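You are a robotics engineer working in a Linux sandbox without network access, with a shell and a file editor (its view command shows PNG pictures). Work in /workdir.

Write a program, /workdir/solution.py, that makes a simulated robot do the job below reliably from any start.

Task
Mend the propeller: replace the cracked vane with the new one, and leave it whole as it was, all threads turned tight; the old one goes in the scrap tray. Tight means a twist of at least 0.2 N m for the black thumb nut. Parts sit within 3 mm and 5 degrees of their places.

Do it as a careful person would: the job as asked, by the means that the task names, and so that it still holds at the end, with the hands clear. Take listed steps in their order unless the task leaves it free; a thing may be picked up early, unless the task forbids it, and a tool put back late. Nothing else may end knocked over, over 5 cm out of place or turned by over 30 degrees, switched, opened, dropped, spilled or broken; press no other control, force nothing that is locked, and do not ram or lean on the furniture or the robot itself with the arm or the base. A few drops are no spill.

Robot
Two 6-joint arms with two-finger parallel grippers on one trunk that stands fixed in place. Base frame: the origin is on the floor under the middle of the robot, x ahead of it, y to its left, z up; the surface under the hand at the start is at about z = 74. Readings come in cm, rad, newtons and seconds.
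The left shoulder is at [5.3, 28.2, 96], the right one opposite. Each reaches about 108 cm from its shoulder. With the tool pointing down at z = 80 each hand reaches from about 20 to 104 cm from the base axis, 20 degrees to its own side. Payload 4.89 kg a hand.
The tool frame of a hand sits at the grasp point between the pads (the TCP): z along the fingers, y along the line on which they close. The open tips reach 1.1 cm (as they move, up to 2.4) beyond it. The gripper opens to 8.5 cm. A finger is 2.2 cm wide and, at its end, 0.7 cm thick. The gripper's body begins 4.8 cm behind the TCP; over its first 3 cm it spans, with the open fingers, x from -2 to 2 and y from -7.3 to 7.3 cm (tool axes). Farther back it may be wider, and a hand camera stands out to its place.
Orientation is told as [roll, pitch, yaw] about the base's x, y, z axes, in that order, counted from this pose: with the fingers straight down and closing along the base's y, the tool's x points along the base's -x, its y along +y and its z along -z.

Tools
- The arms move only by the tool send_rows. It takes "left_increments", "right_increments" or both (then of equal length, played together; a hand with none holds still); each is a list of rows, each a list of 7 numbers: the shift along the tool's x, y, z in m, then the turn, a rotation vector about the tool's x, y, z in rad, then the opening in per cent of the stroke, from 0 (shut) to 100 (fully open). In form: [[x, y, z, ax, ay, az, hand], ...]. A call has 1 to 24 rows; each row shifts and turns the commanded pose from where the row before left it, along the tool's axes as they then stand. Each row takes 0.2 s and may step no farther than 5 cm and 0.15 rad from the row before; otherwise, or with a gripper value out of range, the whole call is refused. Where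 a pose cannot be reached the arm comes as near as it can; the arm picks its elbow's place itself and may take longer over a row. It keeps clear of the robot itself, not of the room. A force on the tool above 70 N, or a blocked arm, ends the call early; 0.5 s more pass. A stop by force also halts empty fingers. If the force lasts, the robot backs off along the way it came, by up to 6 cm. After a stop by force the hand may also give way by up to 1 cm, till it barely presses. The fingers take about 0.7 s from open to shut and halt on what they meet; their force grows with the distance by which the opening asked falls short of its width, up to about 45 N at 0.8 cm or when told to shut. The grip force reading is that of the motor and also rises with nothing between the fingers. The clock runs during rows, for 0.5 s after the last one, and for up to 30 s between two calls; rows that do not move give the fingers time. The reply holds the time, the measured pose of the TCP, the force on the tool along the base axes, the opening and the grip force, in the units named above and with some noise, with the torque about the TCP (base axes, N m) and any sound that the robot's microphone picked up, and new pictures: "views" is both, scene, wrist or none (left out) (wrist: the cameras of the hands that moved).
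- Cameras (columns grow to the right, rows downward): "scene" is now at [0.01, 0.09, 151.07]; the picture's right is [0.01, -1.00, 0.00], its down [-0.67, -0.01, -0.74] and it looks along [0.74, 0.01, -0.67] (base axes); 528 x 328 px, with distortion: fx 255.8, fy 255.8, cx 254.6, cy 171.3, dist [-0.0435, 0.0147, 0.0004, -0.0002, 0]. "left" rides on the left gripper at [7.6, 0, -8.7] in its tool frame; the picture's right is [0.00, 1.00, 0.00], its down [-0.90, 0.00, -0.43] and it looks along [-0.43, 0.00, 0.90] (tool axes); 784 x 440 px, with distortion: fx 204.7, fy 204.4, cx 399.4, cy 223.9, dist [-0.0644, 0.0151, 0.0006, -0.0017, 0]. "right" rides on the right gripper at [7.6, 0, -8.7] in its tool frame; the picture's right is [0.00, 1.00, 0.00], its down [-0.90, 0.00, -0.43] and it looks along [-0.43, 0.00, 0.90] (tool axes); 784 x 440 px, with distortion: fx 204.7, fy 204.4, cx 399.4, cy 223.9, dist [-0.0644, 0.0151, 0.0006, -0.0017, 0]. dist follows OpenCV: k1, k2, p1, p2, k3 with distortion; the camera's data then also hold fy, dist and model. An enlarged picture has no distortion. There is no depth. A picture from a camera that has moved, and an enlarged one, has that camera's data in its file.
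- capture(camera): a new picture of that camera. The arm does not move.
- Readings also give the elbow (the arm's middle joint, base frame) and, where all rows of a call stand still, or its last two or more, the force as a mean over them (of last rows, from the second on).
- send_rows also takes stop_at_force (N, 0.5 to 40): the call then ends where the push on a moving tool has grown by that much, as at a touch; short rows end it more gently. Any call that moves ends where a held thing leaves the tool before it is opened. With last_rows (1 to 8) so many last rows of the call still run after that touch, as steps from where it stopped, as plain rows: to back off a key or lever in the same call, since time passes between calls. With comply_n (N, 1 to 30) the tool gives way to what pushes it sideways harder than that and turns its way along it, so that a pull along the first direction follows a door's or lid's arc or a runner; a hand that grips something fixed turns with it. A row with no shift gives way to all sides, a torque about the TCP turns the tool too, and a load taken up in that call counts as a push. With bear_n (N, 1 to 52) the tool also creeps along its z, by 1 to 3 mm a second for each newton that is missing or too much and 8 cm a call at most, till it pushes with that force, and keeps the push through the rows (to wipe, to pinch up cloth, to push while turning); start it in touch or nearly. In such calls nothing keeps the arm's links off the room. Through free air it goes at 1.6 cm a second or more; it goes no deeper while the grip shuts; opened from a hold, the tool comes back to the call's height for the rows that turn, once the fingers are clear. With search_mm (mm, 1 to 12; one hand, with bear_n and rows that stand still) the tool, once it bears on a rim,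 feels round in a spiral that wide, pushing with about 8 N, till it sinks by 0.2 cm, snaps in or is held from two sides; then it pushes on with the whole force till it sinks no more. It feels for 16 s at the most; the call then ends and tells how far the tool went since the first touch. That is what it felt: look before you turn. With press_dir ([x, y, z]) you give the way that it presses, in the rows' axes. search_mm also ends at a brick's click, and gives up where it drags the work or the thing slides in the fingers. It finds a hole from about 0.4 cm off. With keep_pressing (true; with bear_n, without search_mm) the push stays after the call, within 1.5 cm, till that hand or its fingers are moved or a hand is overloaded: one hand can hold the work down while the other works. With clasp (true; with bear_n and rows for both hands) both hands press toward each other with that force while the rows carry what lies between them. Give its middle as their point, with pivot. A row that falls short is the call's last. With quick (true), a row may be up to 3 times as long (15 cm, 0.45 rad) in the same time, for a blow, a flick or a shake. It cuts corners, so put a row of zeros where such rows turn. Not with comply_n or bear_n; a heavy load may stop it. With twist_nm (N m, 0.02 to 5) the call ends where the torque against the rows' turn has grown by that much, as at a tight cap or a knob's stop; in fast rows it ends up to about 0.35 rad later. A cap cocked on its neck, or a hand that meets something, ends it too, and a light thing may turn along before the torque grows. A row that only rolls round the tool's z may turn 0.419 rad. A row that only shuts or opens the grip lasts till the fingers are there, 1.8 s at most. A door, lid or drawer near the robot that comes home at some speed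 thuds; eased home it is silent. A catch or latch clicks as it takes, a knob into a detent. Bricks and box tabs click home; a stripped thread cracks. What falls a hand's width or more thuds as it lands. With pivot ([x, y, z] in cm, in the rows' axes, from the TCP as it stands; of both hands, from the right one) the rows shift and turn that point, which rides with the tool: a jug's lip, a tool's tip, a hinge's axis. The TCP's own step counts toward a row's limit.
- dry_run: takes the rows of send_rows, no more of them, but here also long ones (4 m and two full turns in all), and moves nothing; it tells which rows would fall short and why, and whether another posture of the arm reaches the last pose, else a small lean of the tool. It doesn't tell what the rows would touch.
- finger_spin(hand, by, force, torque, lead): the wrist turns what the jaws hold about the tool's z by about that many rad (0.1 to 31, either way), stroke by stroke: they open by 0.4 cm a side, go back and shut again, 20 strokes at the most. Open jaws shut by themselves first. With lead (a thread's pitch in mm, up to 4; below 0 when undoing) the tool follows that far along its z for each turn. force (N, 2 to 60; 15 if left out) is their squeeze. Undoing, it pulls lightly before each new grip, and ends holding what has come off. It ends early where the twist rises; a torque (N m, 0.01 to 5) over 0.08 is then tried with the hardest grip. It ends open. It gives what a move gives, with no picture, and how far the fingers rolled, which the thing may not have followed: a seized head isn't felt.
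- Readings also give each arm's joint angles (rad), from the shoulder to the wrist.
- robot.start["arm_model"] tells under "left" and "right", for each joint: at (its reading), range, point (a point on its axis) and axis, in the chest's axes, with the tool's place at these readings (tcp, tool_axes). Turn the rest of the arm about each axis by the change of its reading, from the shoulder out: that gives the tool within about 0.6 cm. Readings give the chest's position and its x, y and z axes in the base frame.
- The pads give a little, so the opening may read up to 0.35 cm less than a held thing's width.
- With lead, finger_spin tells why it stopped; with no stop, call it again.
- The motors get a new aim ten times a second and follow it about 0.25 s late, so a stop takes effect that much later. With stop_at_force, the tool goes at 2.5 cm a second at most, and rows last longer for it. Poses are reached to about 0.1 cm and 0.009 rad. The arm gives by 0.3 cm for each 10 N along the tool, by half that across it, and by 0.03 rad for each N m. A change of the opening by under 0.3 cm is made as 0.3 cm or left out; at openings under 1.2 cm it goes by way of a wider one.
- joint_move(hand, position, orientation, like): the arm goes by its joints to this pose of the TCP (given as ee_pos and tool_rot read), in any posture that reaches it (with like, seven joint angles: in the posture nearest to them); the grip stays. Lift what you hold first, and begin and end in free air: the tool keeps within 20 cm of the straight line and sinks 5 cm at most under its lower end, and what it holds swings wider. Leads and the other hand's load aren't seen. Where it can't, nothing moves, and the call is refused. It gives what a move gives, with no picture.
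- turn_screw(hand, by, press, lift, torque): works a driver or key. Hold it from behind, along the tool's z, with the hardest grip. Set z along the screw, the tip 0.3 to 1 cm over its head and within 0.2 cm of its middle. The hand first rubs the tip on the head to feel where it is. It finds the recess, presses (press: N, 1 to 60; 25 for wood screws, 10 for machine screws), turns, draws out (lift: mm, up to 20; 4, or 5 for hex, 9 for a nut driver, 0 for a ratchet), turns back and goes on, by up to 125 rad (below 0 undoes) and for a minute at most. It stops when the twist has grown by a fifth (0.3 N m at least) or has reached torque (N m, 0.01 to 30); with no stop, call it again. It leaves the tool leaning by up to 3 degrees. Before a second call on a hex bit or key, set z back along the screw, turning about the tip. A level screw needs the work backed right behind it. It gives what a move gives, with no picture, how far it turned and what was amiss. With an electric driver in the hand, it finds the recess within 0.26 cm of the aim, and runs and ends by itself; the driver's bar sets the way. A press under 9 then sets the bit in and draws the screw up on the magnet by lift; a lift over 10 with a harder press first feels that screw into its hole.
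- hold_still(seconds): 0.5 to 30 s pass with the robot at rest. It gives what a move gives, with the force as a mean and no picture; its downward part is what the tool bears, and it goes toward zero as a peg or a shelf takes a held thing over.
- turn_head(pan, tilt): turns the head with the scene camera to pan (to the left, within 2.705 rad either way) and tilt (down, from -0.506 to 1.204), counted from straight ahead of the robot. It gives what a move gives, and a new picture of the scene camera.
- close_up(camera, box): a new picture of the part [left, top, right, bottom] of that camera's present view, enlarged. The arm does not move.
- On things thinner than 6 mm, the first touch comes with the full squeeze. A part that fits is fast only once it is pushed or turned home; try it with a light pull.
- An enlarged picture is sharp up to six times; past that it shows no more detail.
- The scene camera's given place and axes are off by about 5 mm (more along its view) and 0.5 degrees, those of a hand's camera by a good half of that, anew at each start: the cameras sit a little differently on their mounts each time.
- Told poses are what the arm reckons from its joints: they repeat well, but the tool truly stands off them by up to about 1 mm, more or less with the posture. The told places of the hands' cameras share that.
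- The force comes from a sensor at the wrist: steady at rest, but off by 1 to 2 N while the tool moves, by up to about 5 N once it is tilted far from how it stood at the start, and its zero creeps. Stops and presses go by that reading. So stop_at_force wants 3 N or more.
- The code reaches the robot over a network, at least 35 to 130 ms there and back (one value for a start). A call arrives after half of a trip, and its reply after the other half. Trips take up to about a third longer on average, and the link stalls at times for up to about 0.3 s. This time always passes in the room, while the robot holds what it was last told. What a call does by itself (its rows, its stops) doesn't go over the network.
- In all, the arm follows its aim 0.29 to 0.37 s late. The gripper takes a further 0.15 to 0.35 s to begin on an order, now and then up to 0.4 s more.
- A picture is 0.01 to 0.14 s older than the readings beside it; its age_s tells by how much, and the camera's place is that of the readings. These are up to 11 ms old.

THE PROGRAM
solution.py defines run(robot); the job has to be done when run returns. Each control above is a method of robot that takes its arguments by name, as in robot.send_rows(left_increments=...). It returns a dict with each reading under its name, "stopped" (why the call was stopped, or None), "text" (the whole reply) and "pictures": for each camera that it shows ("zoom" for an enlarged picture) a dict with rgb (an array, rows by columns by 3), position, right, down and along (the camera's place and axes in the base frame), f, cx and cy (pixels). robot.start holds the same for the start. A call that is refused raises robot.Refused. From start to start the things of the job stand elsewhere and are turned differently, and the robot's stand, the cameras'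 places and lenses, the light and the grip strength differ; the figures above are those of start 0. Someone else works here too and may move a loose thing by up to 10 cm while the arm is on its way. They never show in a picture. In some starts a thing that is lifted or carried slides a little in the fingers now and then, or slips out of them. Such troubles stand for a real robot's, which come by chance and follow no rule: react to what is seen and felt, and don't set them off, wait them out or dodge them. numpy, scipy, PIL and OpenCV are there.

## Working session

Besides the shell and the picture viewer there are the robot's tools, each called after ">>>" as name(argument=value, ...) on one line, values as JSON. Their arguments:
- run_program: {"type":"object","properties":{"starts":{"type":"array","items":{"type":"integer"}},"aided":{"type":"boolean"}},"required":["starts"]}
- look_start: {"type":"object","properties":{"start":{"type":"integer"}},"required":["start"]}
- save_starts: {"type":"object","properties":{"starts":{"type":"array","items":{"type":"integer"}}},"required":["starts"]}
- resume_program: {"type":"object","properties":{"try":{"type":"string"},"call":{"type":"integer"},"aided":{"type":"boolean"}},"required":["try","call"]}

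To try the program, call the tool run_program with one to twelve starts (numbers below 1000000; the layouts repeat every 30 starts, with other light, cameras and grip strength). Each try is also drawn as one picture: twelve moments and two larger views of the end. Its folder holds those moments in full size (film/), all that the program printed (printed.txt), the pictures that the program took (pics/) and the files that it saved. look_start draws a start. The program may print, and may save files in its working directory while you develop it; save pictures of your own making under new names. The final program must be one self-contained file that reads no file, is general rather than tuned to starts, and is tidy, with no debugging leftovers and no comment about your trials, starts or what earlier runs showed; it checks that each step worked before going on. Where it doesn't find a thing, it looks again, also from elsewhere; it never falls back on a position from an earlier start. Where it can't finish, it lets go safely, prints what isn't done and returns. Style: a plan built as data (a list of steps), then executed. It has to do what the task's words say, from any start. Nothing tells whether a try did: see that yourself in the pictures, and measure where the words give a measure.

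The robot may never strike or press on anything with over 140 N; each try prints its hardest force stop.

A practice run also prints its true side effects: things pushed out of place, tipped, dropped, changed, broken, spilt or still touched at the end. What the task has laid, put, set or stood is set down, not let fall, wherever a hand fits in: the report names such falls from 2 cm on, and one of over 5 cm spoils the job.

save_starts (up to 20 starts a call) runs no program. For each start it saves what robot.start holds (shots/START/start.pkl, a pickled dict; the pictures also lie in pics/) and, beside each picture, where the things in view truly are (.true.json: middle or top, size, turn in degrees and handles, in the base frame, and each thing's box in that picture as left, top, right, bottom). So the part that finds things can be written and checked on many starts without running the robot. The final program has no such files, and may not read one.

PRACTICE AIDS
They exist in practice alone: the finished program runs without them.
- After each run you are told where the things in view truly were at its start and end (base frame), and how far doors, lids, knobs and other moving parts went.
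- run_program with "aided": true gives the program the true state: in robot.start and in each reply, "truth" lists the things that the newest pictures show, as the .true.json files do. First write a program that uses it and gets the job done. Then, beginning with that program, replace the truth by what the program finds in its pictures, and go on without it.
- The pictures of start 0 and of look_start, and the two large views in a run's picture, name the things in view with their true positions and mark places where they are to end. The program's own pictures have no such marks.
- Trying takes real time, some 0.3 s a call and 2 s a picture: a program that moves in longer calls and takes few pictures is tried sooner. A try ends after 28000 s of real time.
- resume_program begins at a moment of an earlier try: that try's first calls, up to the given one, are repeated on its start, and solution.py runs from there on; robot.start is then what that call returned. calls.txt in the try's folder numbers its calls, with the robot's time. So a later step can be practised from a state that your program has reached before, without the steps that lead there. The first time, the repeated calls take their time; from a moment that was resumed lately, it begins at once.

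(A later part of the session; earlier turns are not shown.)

View /workdir/runs/048_start309/film.png

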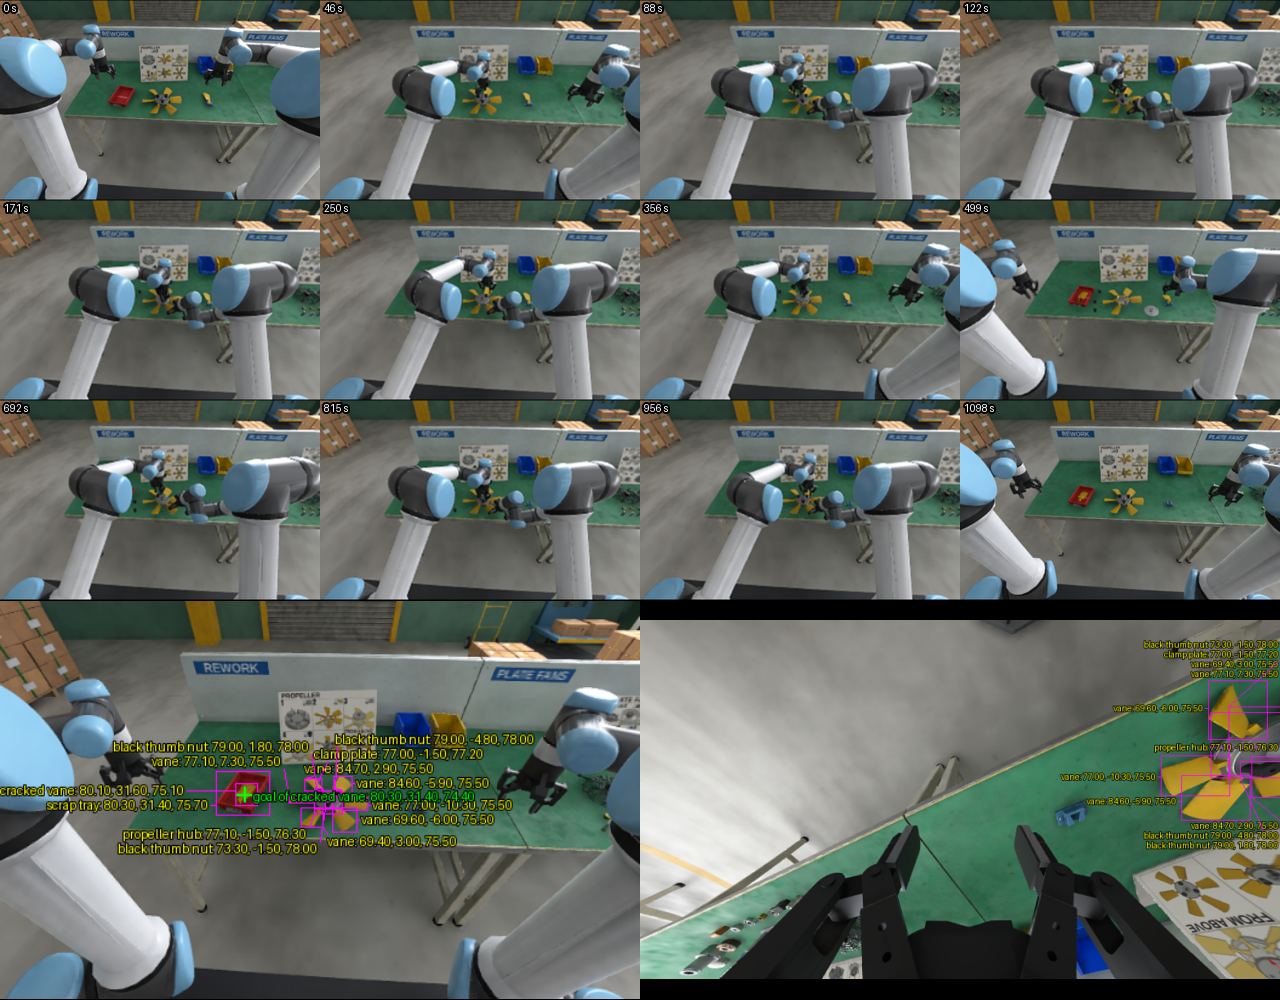

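>>> run_program(starts=[310,311,312,313,315,316,317,318,319])

```text
start 310: the program ran to its end; ended at 924 s after 463 calls; force stops 0; side effects: none; picture: runs/049_start310/film.png
truly, at the start (base frame, cm): propeller hub middle [84.9, -5.8, 76.3], turned -97.0 degrees; vane middle [83.7, -14.6, 75.5], turned -97.0 degrees; vane middle [91.9, -11.2, 75.5], turned -37.0 degrees; vane middle [93.0, -2.5, 75.5], turned 23.0 degrees; vane middle [86.0, 2.9, 75.5], turned 83.0 degrees; vane middle [77.9, -0.5, 75.5], turned 143.0 degrees; vane middle [86.3, -30.5, 75.4], turned 0.0 degrees; clamp plate middle [84.9, -5.8, 77.2], turned -97.0 degrees; black thumb nut middle [86.3, -9.4, 78.0], turned -97.0 degrees; black thumb nut middle [87.2, -2.8, 78.0], turned -97.0 degrees; black thumb nut middle [81.1, -5.4, 78.0], turned -97.0 degrees; cracked vane middle [76.7, -9.2, 75.5], turned -157.0 degrees; scrap tray top [83.0, 25.4, 74.4], turned -63.0 degrees; scrap tray middle [83.0, 25.4, 75.7], turned -63.0 degrees
truly, at the end (base frame, cm): propeller hub middle [84.0, -6.0, 76.3], turned -104.0 degrees; vane middle [82.0, -14.6, 75.5], turned -103.0 degrees; vane middle [90.4, -12.1, 75.5], turned -43.0 degrees; vane middle [92.5, -3.6, 75.5], turned 16.0 degrees; vane middle [86.1, 2.5, 75.5], turned 76.0 degrees; vane middle [77.5, -0.1, 75.5], turned 138.0 degrees; vane middle [75.6, -8.5, 75.5], turned -163.0 degrees; clamp plate middle [84.0, -6.1, 77.2], turned -104.0 degrees; black thumb nut middle [85.1, -9.7, 78.0], turned 11.0 degrees; black thumb nut middle [86.7, -3.3, 78.0], turned -27.0 degrees; black thumb nut middle [80.3, -5.1, 78.0], turned 14.0 degrees; cracked vane middle [83.1, 25.6, 75.1], turned -152.0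 degrees; scrap tray top [83.0, 25.4, 74.4], turned -63.0 degrees; scrap tray middle [83.0, 25.4, 75.7], turned -63.0 degrees
done: find the propeller, the new vane and the tray
done: find the cracked vane
done: check the helping hand's camera
done: check the working hand's camera
done: bring the nuts within reach
done: take off nut 1
done: take off nut 2
done: take off nut 3
done: release the propeller
done: take off the clamp plate
done: put the cracked vane in the scrap tray
done: fit the new vane
done: put the clamp plate back
done: put nut 1 on its stud
done: run nut 1 down
done: put nut 2 on its stud
done: run nut 2 down
done: put nut 3 on its stud
done: run nut 3 down
done: bring the propeller back to its place
nut 1 took 0.34 N m
done: tighten nut 1
nut 2 took 0.35 N m
done: tighten nut 2
nut 3 took 0.37 N m
done: tighten nut 3
nut 1 took 0.47 N m
done: check that nut 1 is still tight
nut 2 took 0.35 N m
done: check that nut 2 is still tight
nut 3 took 0.42 N m
done: check that nut 3 is still tight
done: release the propeller
done: look the propeller over
done: take the hands clear

start 311: the program ran to its end; ended at 967 s after 462 calls; force stops 0; side effects: none; picture: runs/049_start311/film.png
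truly, at the start (base frame, cm): propeller hub middle [78.5, 5.7, 76.3], turned -47.0 degrees; vane middle [84.5, -0.8, 75.5], turned -47.0 degrees; vane middle [87.1, 7.6, 75.5], turned 12.0 degrees; vane middle [81.2, 14.1, 75.5], turned 73.0 degrees; vane middle [72.6, 12.2, 75.5], turned 132.0 degrees; vane middle [69.9, 3.8, 75.5], turned -167.0 degrees; vane middle [81.3, -40.5, 75.4], turned 0.0 degrees; clamp plate middle [78.5, 5.7, 77.2], turned -47.0 degrees; black thumb nut middle [82.2, 4.6, 78.0], turned -47.0 degrees; black thumb nut middle [77.7, 9.4, 78.0], turned -47.0 degrees; black thumb nut middle [75.7, 3.1, 78.0], turned -47.0 degrees; cracked vane middle [75.9, -2.7, 75.5], turned -107.0 degrees; scrap tray top [83.8, 33.9, 74.4], turned -92.0 degrees; scrap tray middle [83.8, 33.9, 75.7], turned -92.0 degrees
truly, at the end (base frame, cm): propeller hub middle [78.3, 4.8, 76.3], turned -55.0 degrees; vane middle [83.3, -2.4, 75.5], turned -55.0 degrees; vane middle [87.0, 5.6, 75.5], turned 5.0 degrees; vane middle [82.0, 12.8, 75.5], turned 65.0 degrees; vane middle [73.3, 12.1, 75.5], turned 125.0 degrees; vane middle [69.5, 3.9, 75.5], turned -173.0 degrees; vane middle [74.5, -3.1, 75.5], turned -115.0 degrees; clamp plate middle [78.2, 4.8, 77.2], turned -55.0 degrees; black thumb nut middle [81.7, 3.2, 78.0], turned 51.0 degrees; black thumb nut middle [78.0, 8.6, 78.0], turned 54.0 degrees; black thumb nut middle [75.1, 2.7, 78.0], turned 56.0 degrees; cracked vane middle [83.7, 34.7, 75.1], turned 1.0 degrees; scrap tray top [83.8, 33.9, 74.4], turned -92.0 degrees; scrap tray middle [83.8, 33.9, 75.7], turned -92.0 degrees
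done: find the propeller, the new vane and the tray
done: find the cracked vane
done: check the helping hand's camera
done: check the working hand's camera
done: bring the nuts within reach
done: take off nut 1
done: take off nut 2
done: take off nut 3
done: release the propeller
done: take off the clamp plate
done: put the cracked vane in the scrap tray
done: fit the new vane
done: put the clamp plate back
done: put nut 1 on its stud
done: run nut 1 down
done: put nut 2 on its stud
done: run nut 2 down
done: put nut 3 on its stud
done: run nut 3 down
done: bring the propeller back to its place
nut 1 took 0.38 N m
done: tighten nut 1
nut 2 took 0.41 N m
done: tighten nut 2
nut 3 took 0.35 N m
done: tighten nut 3
nut 1 took 0.44 N m
done: check that nut 1 is still tight
nut 2 took 0.45 N m
done: check that nut 2 is still tight
nut 3 took 0.38 N m
done: check that nut 3 is still tight
done: release the propeller
done: look the propeller over
done: take the hands clear

start 312: the program ran to its end; ended at 940 s after 457 calls; force stops 0; side effects: none; picture: runs/049_start312/film.png
truly, at the start (base frame, cm): propeller hub middle [84.2, 5.2, 76.3], turned -59.0 degrees; vane middle [88.8, -2.4, 75.5], turned -59.0 degrees; vane middle [93.0, 5.3, 75.5], turned 1.0 degrees; vane middle [88.5, 12.9, 75.5], turned 61.0 degrees; vane middle [79.7, 12.7, 75.5], turned 121.0 degrees; vane middle [75.4, 5.1, 75.5], turned -179.0 degrees; vane middle [86.3, -35.5, 75.4], turned 0.0 degrees; clamp plate middle [84.2, 5.2, 77.2], turned -59.0 degrees; black thumb nut middle [87.6, 3.3, 78.0], turned -59.0 degrees; black thumb nut middle [84.2, 9.0, 78.0], turned -59.0 degrees; black thumb nut middle [81.0, 3.2, 78.0], turned -59.0 degrees; cracked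 vane middle [80.0, -2.5, 75.5], turned -119.0 degrees; scrap tray top [83.2, 38.7, 74.4], turned -90.0 degrees; scrap tray middle [83.2, 38.7, 75.7], turned -90.0 degrees
truly, at the end (base frame, cm): propeller hub middle [84.5, 5.2, 76.3], turned -61.0 degrees; vane middle [88.7, -2.5, 75.5], turned -61.0 degrees; vane middle [93.3, 5.0, 75.5], turned -1.0 degrees; vane middle [89.1, 12.7, 75.5], turned 58.0 degrees; vane middle [80.3, 12.9, 75.5], turned 119.0 degrees; vane middle [75.7, 5.2, 75.5], turned -179.0 degrees; vane middle [80.0, -2.3, 75.5], turned -121.0 degrees; clamp plate middle [84.5, 5.2, 77.2], turned -61.0 degrees; black thumb nut middle [87.8, 3.2, 78.0], turned 40.0 degrees; black thumb nut middle [84.6, 9.0, 78.0], turned 55.0 degrees; black thumb nut middle [81.2, 3.4, 78.0], turned 52.0 degrees; cracked vane middle [82.8, 38.7, 75.1], turned 2.0 degrees; scrap tray top [83.2, 38.7, 74.4], turned -90.0 degrees; scrap tray middle [83.2, 38.7, 75.7], turned -90.0 degrees
done: find the propeller, the new vane and the tray
done: find the cracked vane
done: check the helping hand's camera
done: check the working hand's camera
done: bring the nuts within reach
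done: take off nut 1
done: take off nut 2
done: take off nut 3
done: release the propeller
done: take off the clamp plate
done: put the cracked vane in the scrap tray
done: fit the new vane
done: put the clamp plate back
done: put nut 1 on its stud
done: run nut 1 down
done: put nut 2 on its stud
done: run nut 2 down
done: put nut 3 on its stud
done: run nut 3 down
done: bring the propeller back to its place
nut 1 took 0.39 N m
done: tighten nut 1
nut 2 took 0.40 N m
done: tighten nut 2
nut 3 took 0.37 N m
done: tighten nut 3
nut 1 took 0.42 N m
done: check that nut 1 is still tight
nut 2 took 0.37 N m
done: check that nut 2 is still tight
nut 3 took 0.42 N m
done: check that nut 3 is still tight
done: release the propeller
done: look the propeller over
done: take the hands clear

start 313: the program ran to its end; ended at 927 s after 462 calls; force stops 0; side effects: none; picture: runs/049_start313/film.png
truly, at the start (base frame, cm): propeller hub middle [91.0, -17.1, 76.3], turned -88.0 degrees; vane middle [91.3, -25.8, 75.5], turned -88.0 degrees; vane middle [98.8, -21.2, 75.5], turned -28.0 degrees; vane middle [98.5, -12.4, 75.5], turned 32.0 degrees; vane middle [90.7, -8.3, 75.5], turned 92.0 degrees; vane middle [83.3, -12.9, 75.5], turned 152.0 degrees; vane middle [86.3, -50.5, 75.4], turned 0.0 degrees; clamp plate middle [91.0, -17.1, 77.2], turned -88.0 degrees; black thumb nut middle [93.0, -20.3, 78.0], turned -88.0 degrees; black thumb nut middle [92.8, -13.7, 78.0], turned -88.0 degrees; black thumb nut middle [87.2, -17.2, 78.0], turned -88.0 degrees; cracked vane middle [83.5, -21.7, 75.5], turned -148.0 degrees; scrap tray top [85.3, 18.5, 74.4], turned -58.0 degrees; scrap tray middle [85.3, 18.5, 75.7], turned -58.0 degrees
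truly, at the end (base frame, cm): propeller hub middle [89.2, -17.1, 76.3], turned -95.0 degrees; vane middle [88.4, -26.0, 75.5], turned -96.0 degrees; vane middle [96.4, -22.3, 75.5], turned -36.0 degrees; vane middle [97.3, -13.5, 75.5], turned 24.0 degrees; vane middle [90.2, -8.4, 75.5], turned 84.0 degrees; vane middle [81.9, -12.3, 75.5], turned 147.0 degrees; vane middle [81.2, -20.8, 75.5], turned -156.0 degrees; clamp plate middle [89.2, -17.1, 77.2], turned -94.0 degrees; black thumb nut middle [90.9, -20.6, 78.0], turned 8.0 degrees; black thumb nut middle [91.4, -14.0, 78.0], turned 10.0 degrees; black thumb nut middle [85.5, -16.8, 78.0], turned 13.0 degrees; cracked vane middle [85.4, 18.5, 75.1], turned -145.0 degrees; scrap tray top [85.3, 18.5, 74.4], turned -58.0 degrees
done: find the propeller, the new vane and the tray
done: find the cracked vane
done: check the helping hand's camera
done: check the working hand's camera
done: bring the nuts within reach
done: take off nut 1
done: take off nut 2
done: take off nut 3
done: release the propeller
done: take off the clamp plate
done: put the cracked vane in the scrap tray
done: fit the new vane
done: put the clamp plate back
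done: put nut 1 on its stud
done: run nut 1 down
done: put nut 2 on its stud
done: run nut 2 down
done: put nut 3 on its stud
done: run nut 3 down
done: bring the propeller back to its place
nut 1 took 0.38 N m
done: tighten nut 1
nut 2 took 0.40 N m
done: tighten nut 2
nut 3 took 0.42 N m
done: tighten nut 3
nut 1 took 0.48 N m
done: check that nut 1 is still tight
nut 2 took 0.46 N m
done: check that nut 2 is still tight
nut 3 took 0.52 N m
done: check that nut 3 is still tight
done: release the propeller
done: look the propeller over
done: take the hands clear

start 315: the program ran to its end; ended at 987 s after 477 calls; force stops 0; side effects: none; picture: runs/049_start315/film.png
truly, at the start (base frame, cm): propeller hub middle [78.1, -5.7, 76.3], turned -108.0 degrees; vane middle [75.3, -14.1, 75.5], turned -108.0 degrees; vane middle [83.9, -12.3, 75.5], turned -48.0 degrees; vane middle [86.7, -3.9, 75.5], turned 12.0 degrees; vane middle [80.8, 2.6, 75.5], turned 72.0 degrees; vane middle [72.2, 0.8, 75.5], turned 132.0 degrees; vane middle [81.3, -30.5, 75.4], turned 0.0 degrees; clamp plate middle [78.1, -5.7, 77.2], turned -108.0 degrees; black thumb nut middle [78.9, -9.4, 78.0], turned -108.0 degrees; black thumb nut middle [80.9, -3.2, 78.0], turned -108.0 degrees; black thumb nut middle [74.5, -4.5, 78.0], turned -108.0 degrees; cracked vane middle [69.5, -7.5, 75.5], turned -168.0 degrees; scrap tray top [77.9, 28.4, 74.4], turned -89.0 degrees; scrap tray middle [77.9, 28.4, 75.7], turned -89.0 degrees
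truly, at the end (base frame, cm): propeller hub middle [76.3, -6.0, 76.3], turned -120.0 degrees; vane middle [71.9, -13.7, 75.5], turned -119.0 degrees; vane middle [80.6, -13.7, 75.5], turned -61.0 degrees; vane middle [85.1, -6.1, 75.5], turned -1.0 degrees; vane middle [80.8, 1.6, 75.5], turned 59.0 degrees; vane middle [71.7, 1.5, 75.5], turned 123.0 degrees; vane middle [67.5, -6.1, 75.5], turned -179.0 degrees; clamp plate middle [76.2, -6.0, 77.2], turned -119.0 degrees; black thumb nut middle [76.3, -9.8, 78.0], turned -11.0 degrees; black thumb nut middle [79.6, -4.1, 78.0], turned -14.0 degrees; black thumb nut middle [73.0, -4.1, 78.0], turned -8.0 degrees; cracked vane middle [78.2, 28.1, 75.1], turned -154.0 degrees; scrap tray top [77.9, 28.4, 74.4], turned -89.0 degrees; scrap tray middle [77.9, 28.4, 75.7], turned -89.0 degrees
done: find the propeller, the new vane and the tray
done: find the cracked vane
done: check the helping hand's camera
done: check the working hand's camera
done: bring the nuts within reach
done: take off nut 1
done: take off nut 2
done: take off nut 3
done: release the propeller
done: take off the clamp plate
done: put the cracked vane in the scrap tray
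done: fit the new vane
done: put the clamp plate back
done: put nut 1 on its stud
done: run nut 1 down
done: put nut 2 on its stud
done: run nut 2 down
done: put nut 3 on its stud
done: run nut 3 down
done: bring the propeller back to its place
nut 1 took 0.42 N m
done: tighten nut 1
nut 2 took 0.39 N m
done: tighten nut 2
nut 3 took 0.40 N m
done: tighten nut 3
nut 1 took 0.40 N m
done: check that nut 1 is still tight
nut 2 took 0.34 N m
done: check that nut 2 is still tight
nut 3 took 0.40 N m
done: check that nut 3 is still tight
done: release the propeller
done: look the propeller over
done: take the hands clear

start 316: the program ran to its end; ended at 924 s after 461 calls; force stops 0; side effects: none; picture: runs/049_start316/film.png
truly, at the start (base frame, cm): propeller hub middle [83.8, 4.6, 76.3], turned -33.0 degrees; vane middle [91.2, -0.3, 75.5], turned -33.0 degrees; vane middle [91.7, 8.5, 75.5], turned 27.0 degrees; vane middle [84.3, 13.3, 75.5], turned 87.0 degrees; vane middle [76.4, 9.4, 75.5], turned 147.0 degrees; vane middle [75.9, 0.6, 75.5], turned -153.0 degrees; vane middle [81.3, -30.5, 75.4], turned 0.0 degrees; clamp plate middle [83.8, 4.5, 77.2], turned -33.0 degrees; black thumb nut middle [87.6, 4.3, 78.0], turned -33.0 degrees; black thumb nut middle [82.1, 8.0, 78.0], turned -33.0 degrees; black thumb nut middle [81.7, 1.4, 78.0], turned -33.0 degrees; cracked vane middle [83.3, -4.2, 75.5], turned -93.0 degrees; scrap tray top [78.4, 37.2, 74.4], turned -65.0 degrees; scrap tray middle [78.4, 37.2, 75.7], turned -65.0 degrees
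truly, at the end (base frame, cm): propeller hub middle [84.7, 4.1, 76.3], turned -40.0 degrees; vane middle [91.3, -1.7, 75.5], turned -42.0 degrees; vane middle [93.0, 7.0, 75.5], turned 19.0 degrees; vane middle [86.4, 12.8, 75.5], turned 78.0 degrees; vane middle [78.0, 9.9, 75.5], turned 139.0 degrees; vane middle [76.4, 0.9, 75.5], turned -158.0 degrees; vane middle [83.0, -4.5, 75.5], turned -101.0 degrees; clamp plate middle [84.7, 4.2, 77.2], turned -40.0 degrees; black thumb nut middle [88.4, 3.4, 78.0], turned 71.0 degrees; black thumb nut middle [83.4, 7.7, 78.0], turned 73.0 degrees; black thumb nut middle [82.2, 1.2, 78.0], turned 71.0 degrees; cracked vane middle [78.6, 37.3, 75.1], turned -154.0 degrees; scrap tray top [78.4, 37.2, 74.4], turned -65.0 degrees; scrap tray middle [78.4, 37.2, 75.7], turned -65.0 degrees
done: find the propeller, the new vane and the tray
done: find the cracked vane
done: check the helping hand's camera
done: check the working hand's camera
done: bring the nuts within reach
done: take off nut 1
done: take off nut 2
done: take off nut 3
done: release the propeller
done: take off the clamp plate
done: put the cracked vane in the scrap tray
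done: fit the new vane
done: put the clamp plate back
done: put nut 1 on its stud
done: run nut 1 down
done: put nut 2 on its stud
done: run nut 2 down
done: put nut 3 on its stud
done: run nut 3 down
done: bring the propeller back to its place
nut 1 took 0.35 N m
done: tighten nut 1
nut 2 took 0.36 N m
done: tighten nut 2
nut 3 took 0.36 N m
done: tighten nut 3
nut 1 took 0.42 N m
done: check that nut 1 is still tight
nut 2 took 0.44 N m
done: check that nut 2 is still tight
nut 3 took 0.41 N m
done: check that nut 3 is still tight
done: release the propeller
done: look the propeller over
done: take the hands clear

start 317: the program ran to its end; ended at 943 s after 460 calls; force stops 0; side effects: none; picture: runs/049_start317/film.png
truly, at the start (base frame, cm): propeller hub middle [80.1, -8.9, 76.3], turned -86.0 degrees; vane middle [80.7, -17.7, 75.5], turned -86.0 degrees; vane middle [88.0, -12.8, 75.5], turned -26.0 degrees; vane middle [87.4, -4.0, 75.5], turned 34.0 degrees; vane middle [79.5, -0.2, 75.5], turned 94.0 degrees; vane middle [72.2, -5.1, 75.5], turned 154.0 degrees; vane middle [81.3, -40.5, 75.4], turned 0.0 degrees; clamp plate middle [80.1, -8.9, 77.2], turned -86.0 degrees; black thumb nut middle [82.2, -12.1, 78.0], turned -86.0 degrees; black thumb nut middle [81.8, -5.5, 78.0], turned -86.0 degrees; black thumb nut middle [76.3, -9.2, 78.0], turned -86.0 degrees; cracked vane middle [72.8, -13.9, 75.5], turned -146.0 degrees; scrap tray top [86.8, 32.6, 74.4], turned -95.0 degrees
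truly, at the end (base frame, cm): propeller hub middle [79.4, -9.0, 76.3], turned -95.0 degrees; vane middle [78.7, -17.7, 75.5], turned -94.0 degrees; vane middle [86.6, -14.1, 75.5], turned -36.0 degrees; vane middle [87.4, -5.3, 75.5], turned 24.0 degrees; vane middle [80.2, -0.2, 75.5], turned 85.0 degrees; vane middle [72.1, -4.1, 75.5], turned 147.0 degrees; vane middle [71.4, -12.7, 75.5], turned -156.0 degrees; clamp plate middle [79.4, -8.9, 77.2], turned -95.0 degrees; black thumb nut middle [81.1, -12.4, 78.0], turned 5.0 degrees; black thumb nut middle [81.6, -5.9, 78.0], turned 14.0 degrees; black thumb nut middle [75.6, -8.7, 78.0], turned 14.0 degrees; cracked vane middle [86.9, 32.6, 75.1], turned -160.0 degrees; scrap tray top [86.8, 32.6, 74.4], turned -95.0 degrees; scrap tray middle [86.8, 32.6, 75.7], turned -95.0 degrees
done: find the propeller, the new vane and the tray
done: find the cracked vane
done: check the helping hand's camera
done: check the working hand's camera
done: bring the nuts within reach
done: take off nut 1
done: take off nut 2
done: take off nut 3
done: release the propeller
done: take off the clamp plate
done: put the cracked vane in the scrap tray
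done: fit the new vane
done: put the clamp plate back
done: put nut 1 on its stud
done: run nut 1 down
done: put nut 2 on its stud
done: run nut 2 down
done: put nut 3 on its stud
done: run nut 3 down
done: bring the propeller back to its place
nut 1 took 0.39 N m
done: tighten nut 1
nut 2 took 0.35 N m
done: tighten nut 2
nut 3 took 0.42 N m
done: tighten nut 3
nut 1 took 0.40 N m
done: check that nut 1 is still tight
nut 2 took 0.42 N m
done: check that nut 2 is still tight
nut 3 took 0.42 N m
done: check that nut 3 is still tight
done: release the propeller
done: look the propeller over
done: take the hands clear

start 318: the program ran to its end; ended at 972 s after 466 calls; force stops 0; side effects: none; picture: runs/049_start318/film.png
truly, at the start (base frame, cm): propeller hub middle [81.1, 0.9, 76.3], turned -63.0 degrees; vane middle [85.1, -7.0, 75.5], turned -63.0 degrees; vane middle [89.9, 0.4, 75.5], turned -3.0 degrees; vane middle [85.9, 8.2, 75.5], turned 57.0 degrees; vane middle [77.1, 8.7, 75.5], turned 117.0 degrees; vane middle [72.3, 1.4, 75.5], turned 177.0 degrees; vane middle [81.3, -40.5, 75.4], turned 0.0 degrees; clamp plate middle [81.1, 0.9, 77.2], turned -63.0 degrees; black thumb nut middle [84.3, -1.2, 78.0], turned -63.0 degrees; black thumb nut middle [81.3, 4.7, 78.0], turned -63.0 degrees; black thumb nut middle [77.7, -0.8, 78.0], turned -63.0 degrees; cracked vane middle [76.3, -6.5, 75.5], turned -123.0 degrees; scrap tray top [82.0, 30.6, 74.4], turned -55.0 degrees; scrap tray middle [82.0, 30.6, 75.7], turned -55.0 degrees
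truly, at the end (base frame, cm): propeller hub middle [81.2, -0.1, 76.3], turned -70.0 degrees; vane middle [84.2, -8.3, 75.5], turned -70.0 degrees; vane middle [89.8, -1.6, 75.5], turned -10.0 degrees; vane middle [86.8, 6.6, 75.5], turned 49.0 degrees; vane middle [78.1, 8.2, 75.5], turned 110.0 degrees; vane middle [72.5, 1.5, 75.5], turned 170.0 degrees; vane middle [75.7, -6.9, 75.5], turned -128.0 degrees; clamp plate middle [81.1, -0.1, 77.2], turned -70.0 degrees; black thumb nut middle [84.1, -2.5, 78.0], turned 28.0 degrees; black thumb nut middle [81.8, 3.7, 78.0], turned 30.0 degrees; black thumb nut middle [77.6, -1.4, 78.0], turned 47.0 degrees; cracked vane middle [82.3, 30.7, 75.1], turned -142.0 degrees; scrap tray top [82.0, 30.6, 74.4], turned -55.0 degrees; scrap tray middle [82.0, 30.6, 75.7], turned -55.0 degrees
done: find the propeller, the new vane and the tray
done: find the cracked vane
done: check the helping hand's camera
done: check the working hand's camera
done: bring the nuts within reach
done: take off nut 1
done: take off nut 2
done: take off nut 3
done: release the propeller
done: take off the clamp plate
done: put the cracked vane in the scrap tray
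done: fit the new vane
done: put the clamp plate back
done: put nut 1 on its stud
done: run nut 1 down
done: put nut 2 on its stud
done: run nut 2 down
done: put nut 3 on its stud
done: run nut 3 down
done: bring the propeller back to its place
nut 1 took 0.38 N m
done: tighten nut 1
nut 2 took 0.38 N m
done: tighten nut 2
nut 3 took 0.41 N m
done: tighten nut 3
nut 1 took 0.51 N m
done: check that nut 1 is still tight
nut 2 took 0.41 N m
done: check that nut 2 is still tight
nut 3 took 0.47 N m
done: check that nut 3 is still tight
done: release the propeller
done: look the propeller over
done: take the hands clear

start 319: the program ran to its end; ended at 924 s after 466 calls; force stops 0; side effects: none; picture: runs/049_start319/film.png
truly, at the start (base frame, cm): propeller hub middle [77.3, 7.1, 76.3], turned -148.0 degrees; vane middle [69.8, 2.4, 75.5], turned -148.0 degrees; vane middle [77.6, -1.7, 75.5], turned -88.0 degrees; vane middle [85.1, 3.0, 75.5], turned -28.0 degrees; vane middle [84.7, 11.8, 75.5], turned 32.0 degrees; vane middle [76.9, 15.9, 75.5], turned 92.0 degrees; vane middle [81.3, -40.5, 75.4], turned 0.0 degrees; clamp plate middle [77.3, 7.1, 77.2], turned -148.0 degrees; black thumb nut middle [75.5, 3.7, 78.0], turned -148.0 degrees; black thumb nut middle [81.1, 7.2, 78.0], turned -148.0 degrees; black thumb nut middle [75.3, 10.3, 78.0], turned -148.0 degrees; cracked vane middle [69.5, 11.2, 75.5], turned 152.0 degrees; scrap tray top [75.3, 34.9, 74.4], turned -63.0 degrees; scrap tray middle [75.3, 34.9, 75.7], turned -63.0 degrees
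truly, at the end (base frame, cm): propeller hub middle [77.3, 7.6, 76.3], turned -154.0 degrees; vane middle [69.5, 3.6, 75.5], turned -152.0 degrees; vane middle [76.6, -1.1, 75.5], turned -94.0 degrees; vane middle [84.5, 2.6, 75.5], turned -35.0 degrees; vane middle [85.2, 11.4, 75.5], turned 26.0 degrees; vane middle [77.9, 16.4, 75.5], turned 86.0 degrees; vane middle [69.9, 12.7, 75.5], turned 145.0 degrees; clamp plate middle [77.3, 7.7, 77.2], turned -154.0 degrees; black thumb nut middle [75.1, 4.5, 78.0], turned -46.0 degrees; black thumb nut middle [81.1, 7.4, 78.0], turned -50.0 degrees; black thumb nut middle [75.6, 11.0, 78.0], turned -52.0 degrees; cracked vane middle [75.0, 34.9, 75.1], turned 28.0 degrees; scrap tray top [75.3, 34.9, 74.4], turned -63.0 degrees; scrap tray middle [75.3, 34.9, 75.7], turned -63.0 degrees
done: find the propeller, the new vane and the tray
done: find the cracked vane
done: check the helping hand's camera
done: check the working hand's camera
done: bring the nuts within reach
done: take off nut 1
done: take off nut 2
done: take off nut 3
done: release the propeller
done: take off the clamp plate
done: put the cracked vane in the scrap tray
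done: fit the new vane
done: put the clamp plate back
done: put nut 1 on its stud
done: run nut 1 down
done: put nut 2 on its stud
done: run nut 2 down
done: put nut 3 on its stud
done: run nut 3 down
done: bring the propeller back to its place
nut 1 took 0.40 N m
done: tighten nut 1
nut 2 took 0.37 N m
done: tighten nut 2
nut 3 took 0.39 N m
done: tighten nut 3
nut 1 took 0.42 N m
done: check that nut 1 is still tight
nut 2 took 0.42 N m
done: check that nut 2 is still tight
nut 3 took 0.47 N m
done: check that nut 3 is still tight
done: release the propeller
done: look the propeller over
done: take the hands clear
```

```bash
cd /workdir && md5sum solution.py solution_v7.py && wc -l solution.py && ls runs | tail -5
```

```text
45cbd4fae269b8c64c7031d340e435c1  solution.py
45cbd4fae269b8c64c7031d340e435c1  solution_v7.py
2303 solution.py
049_start315
049_start316
049_start317
049_start318
049_start319
```

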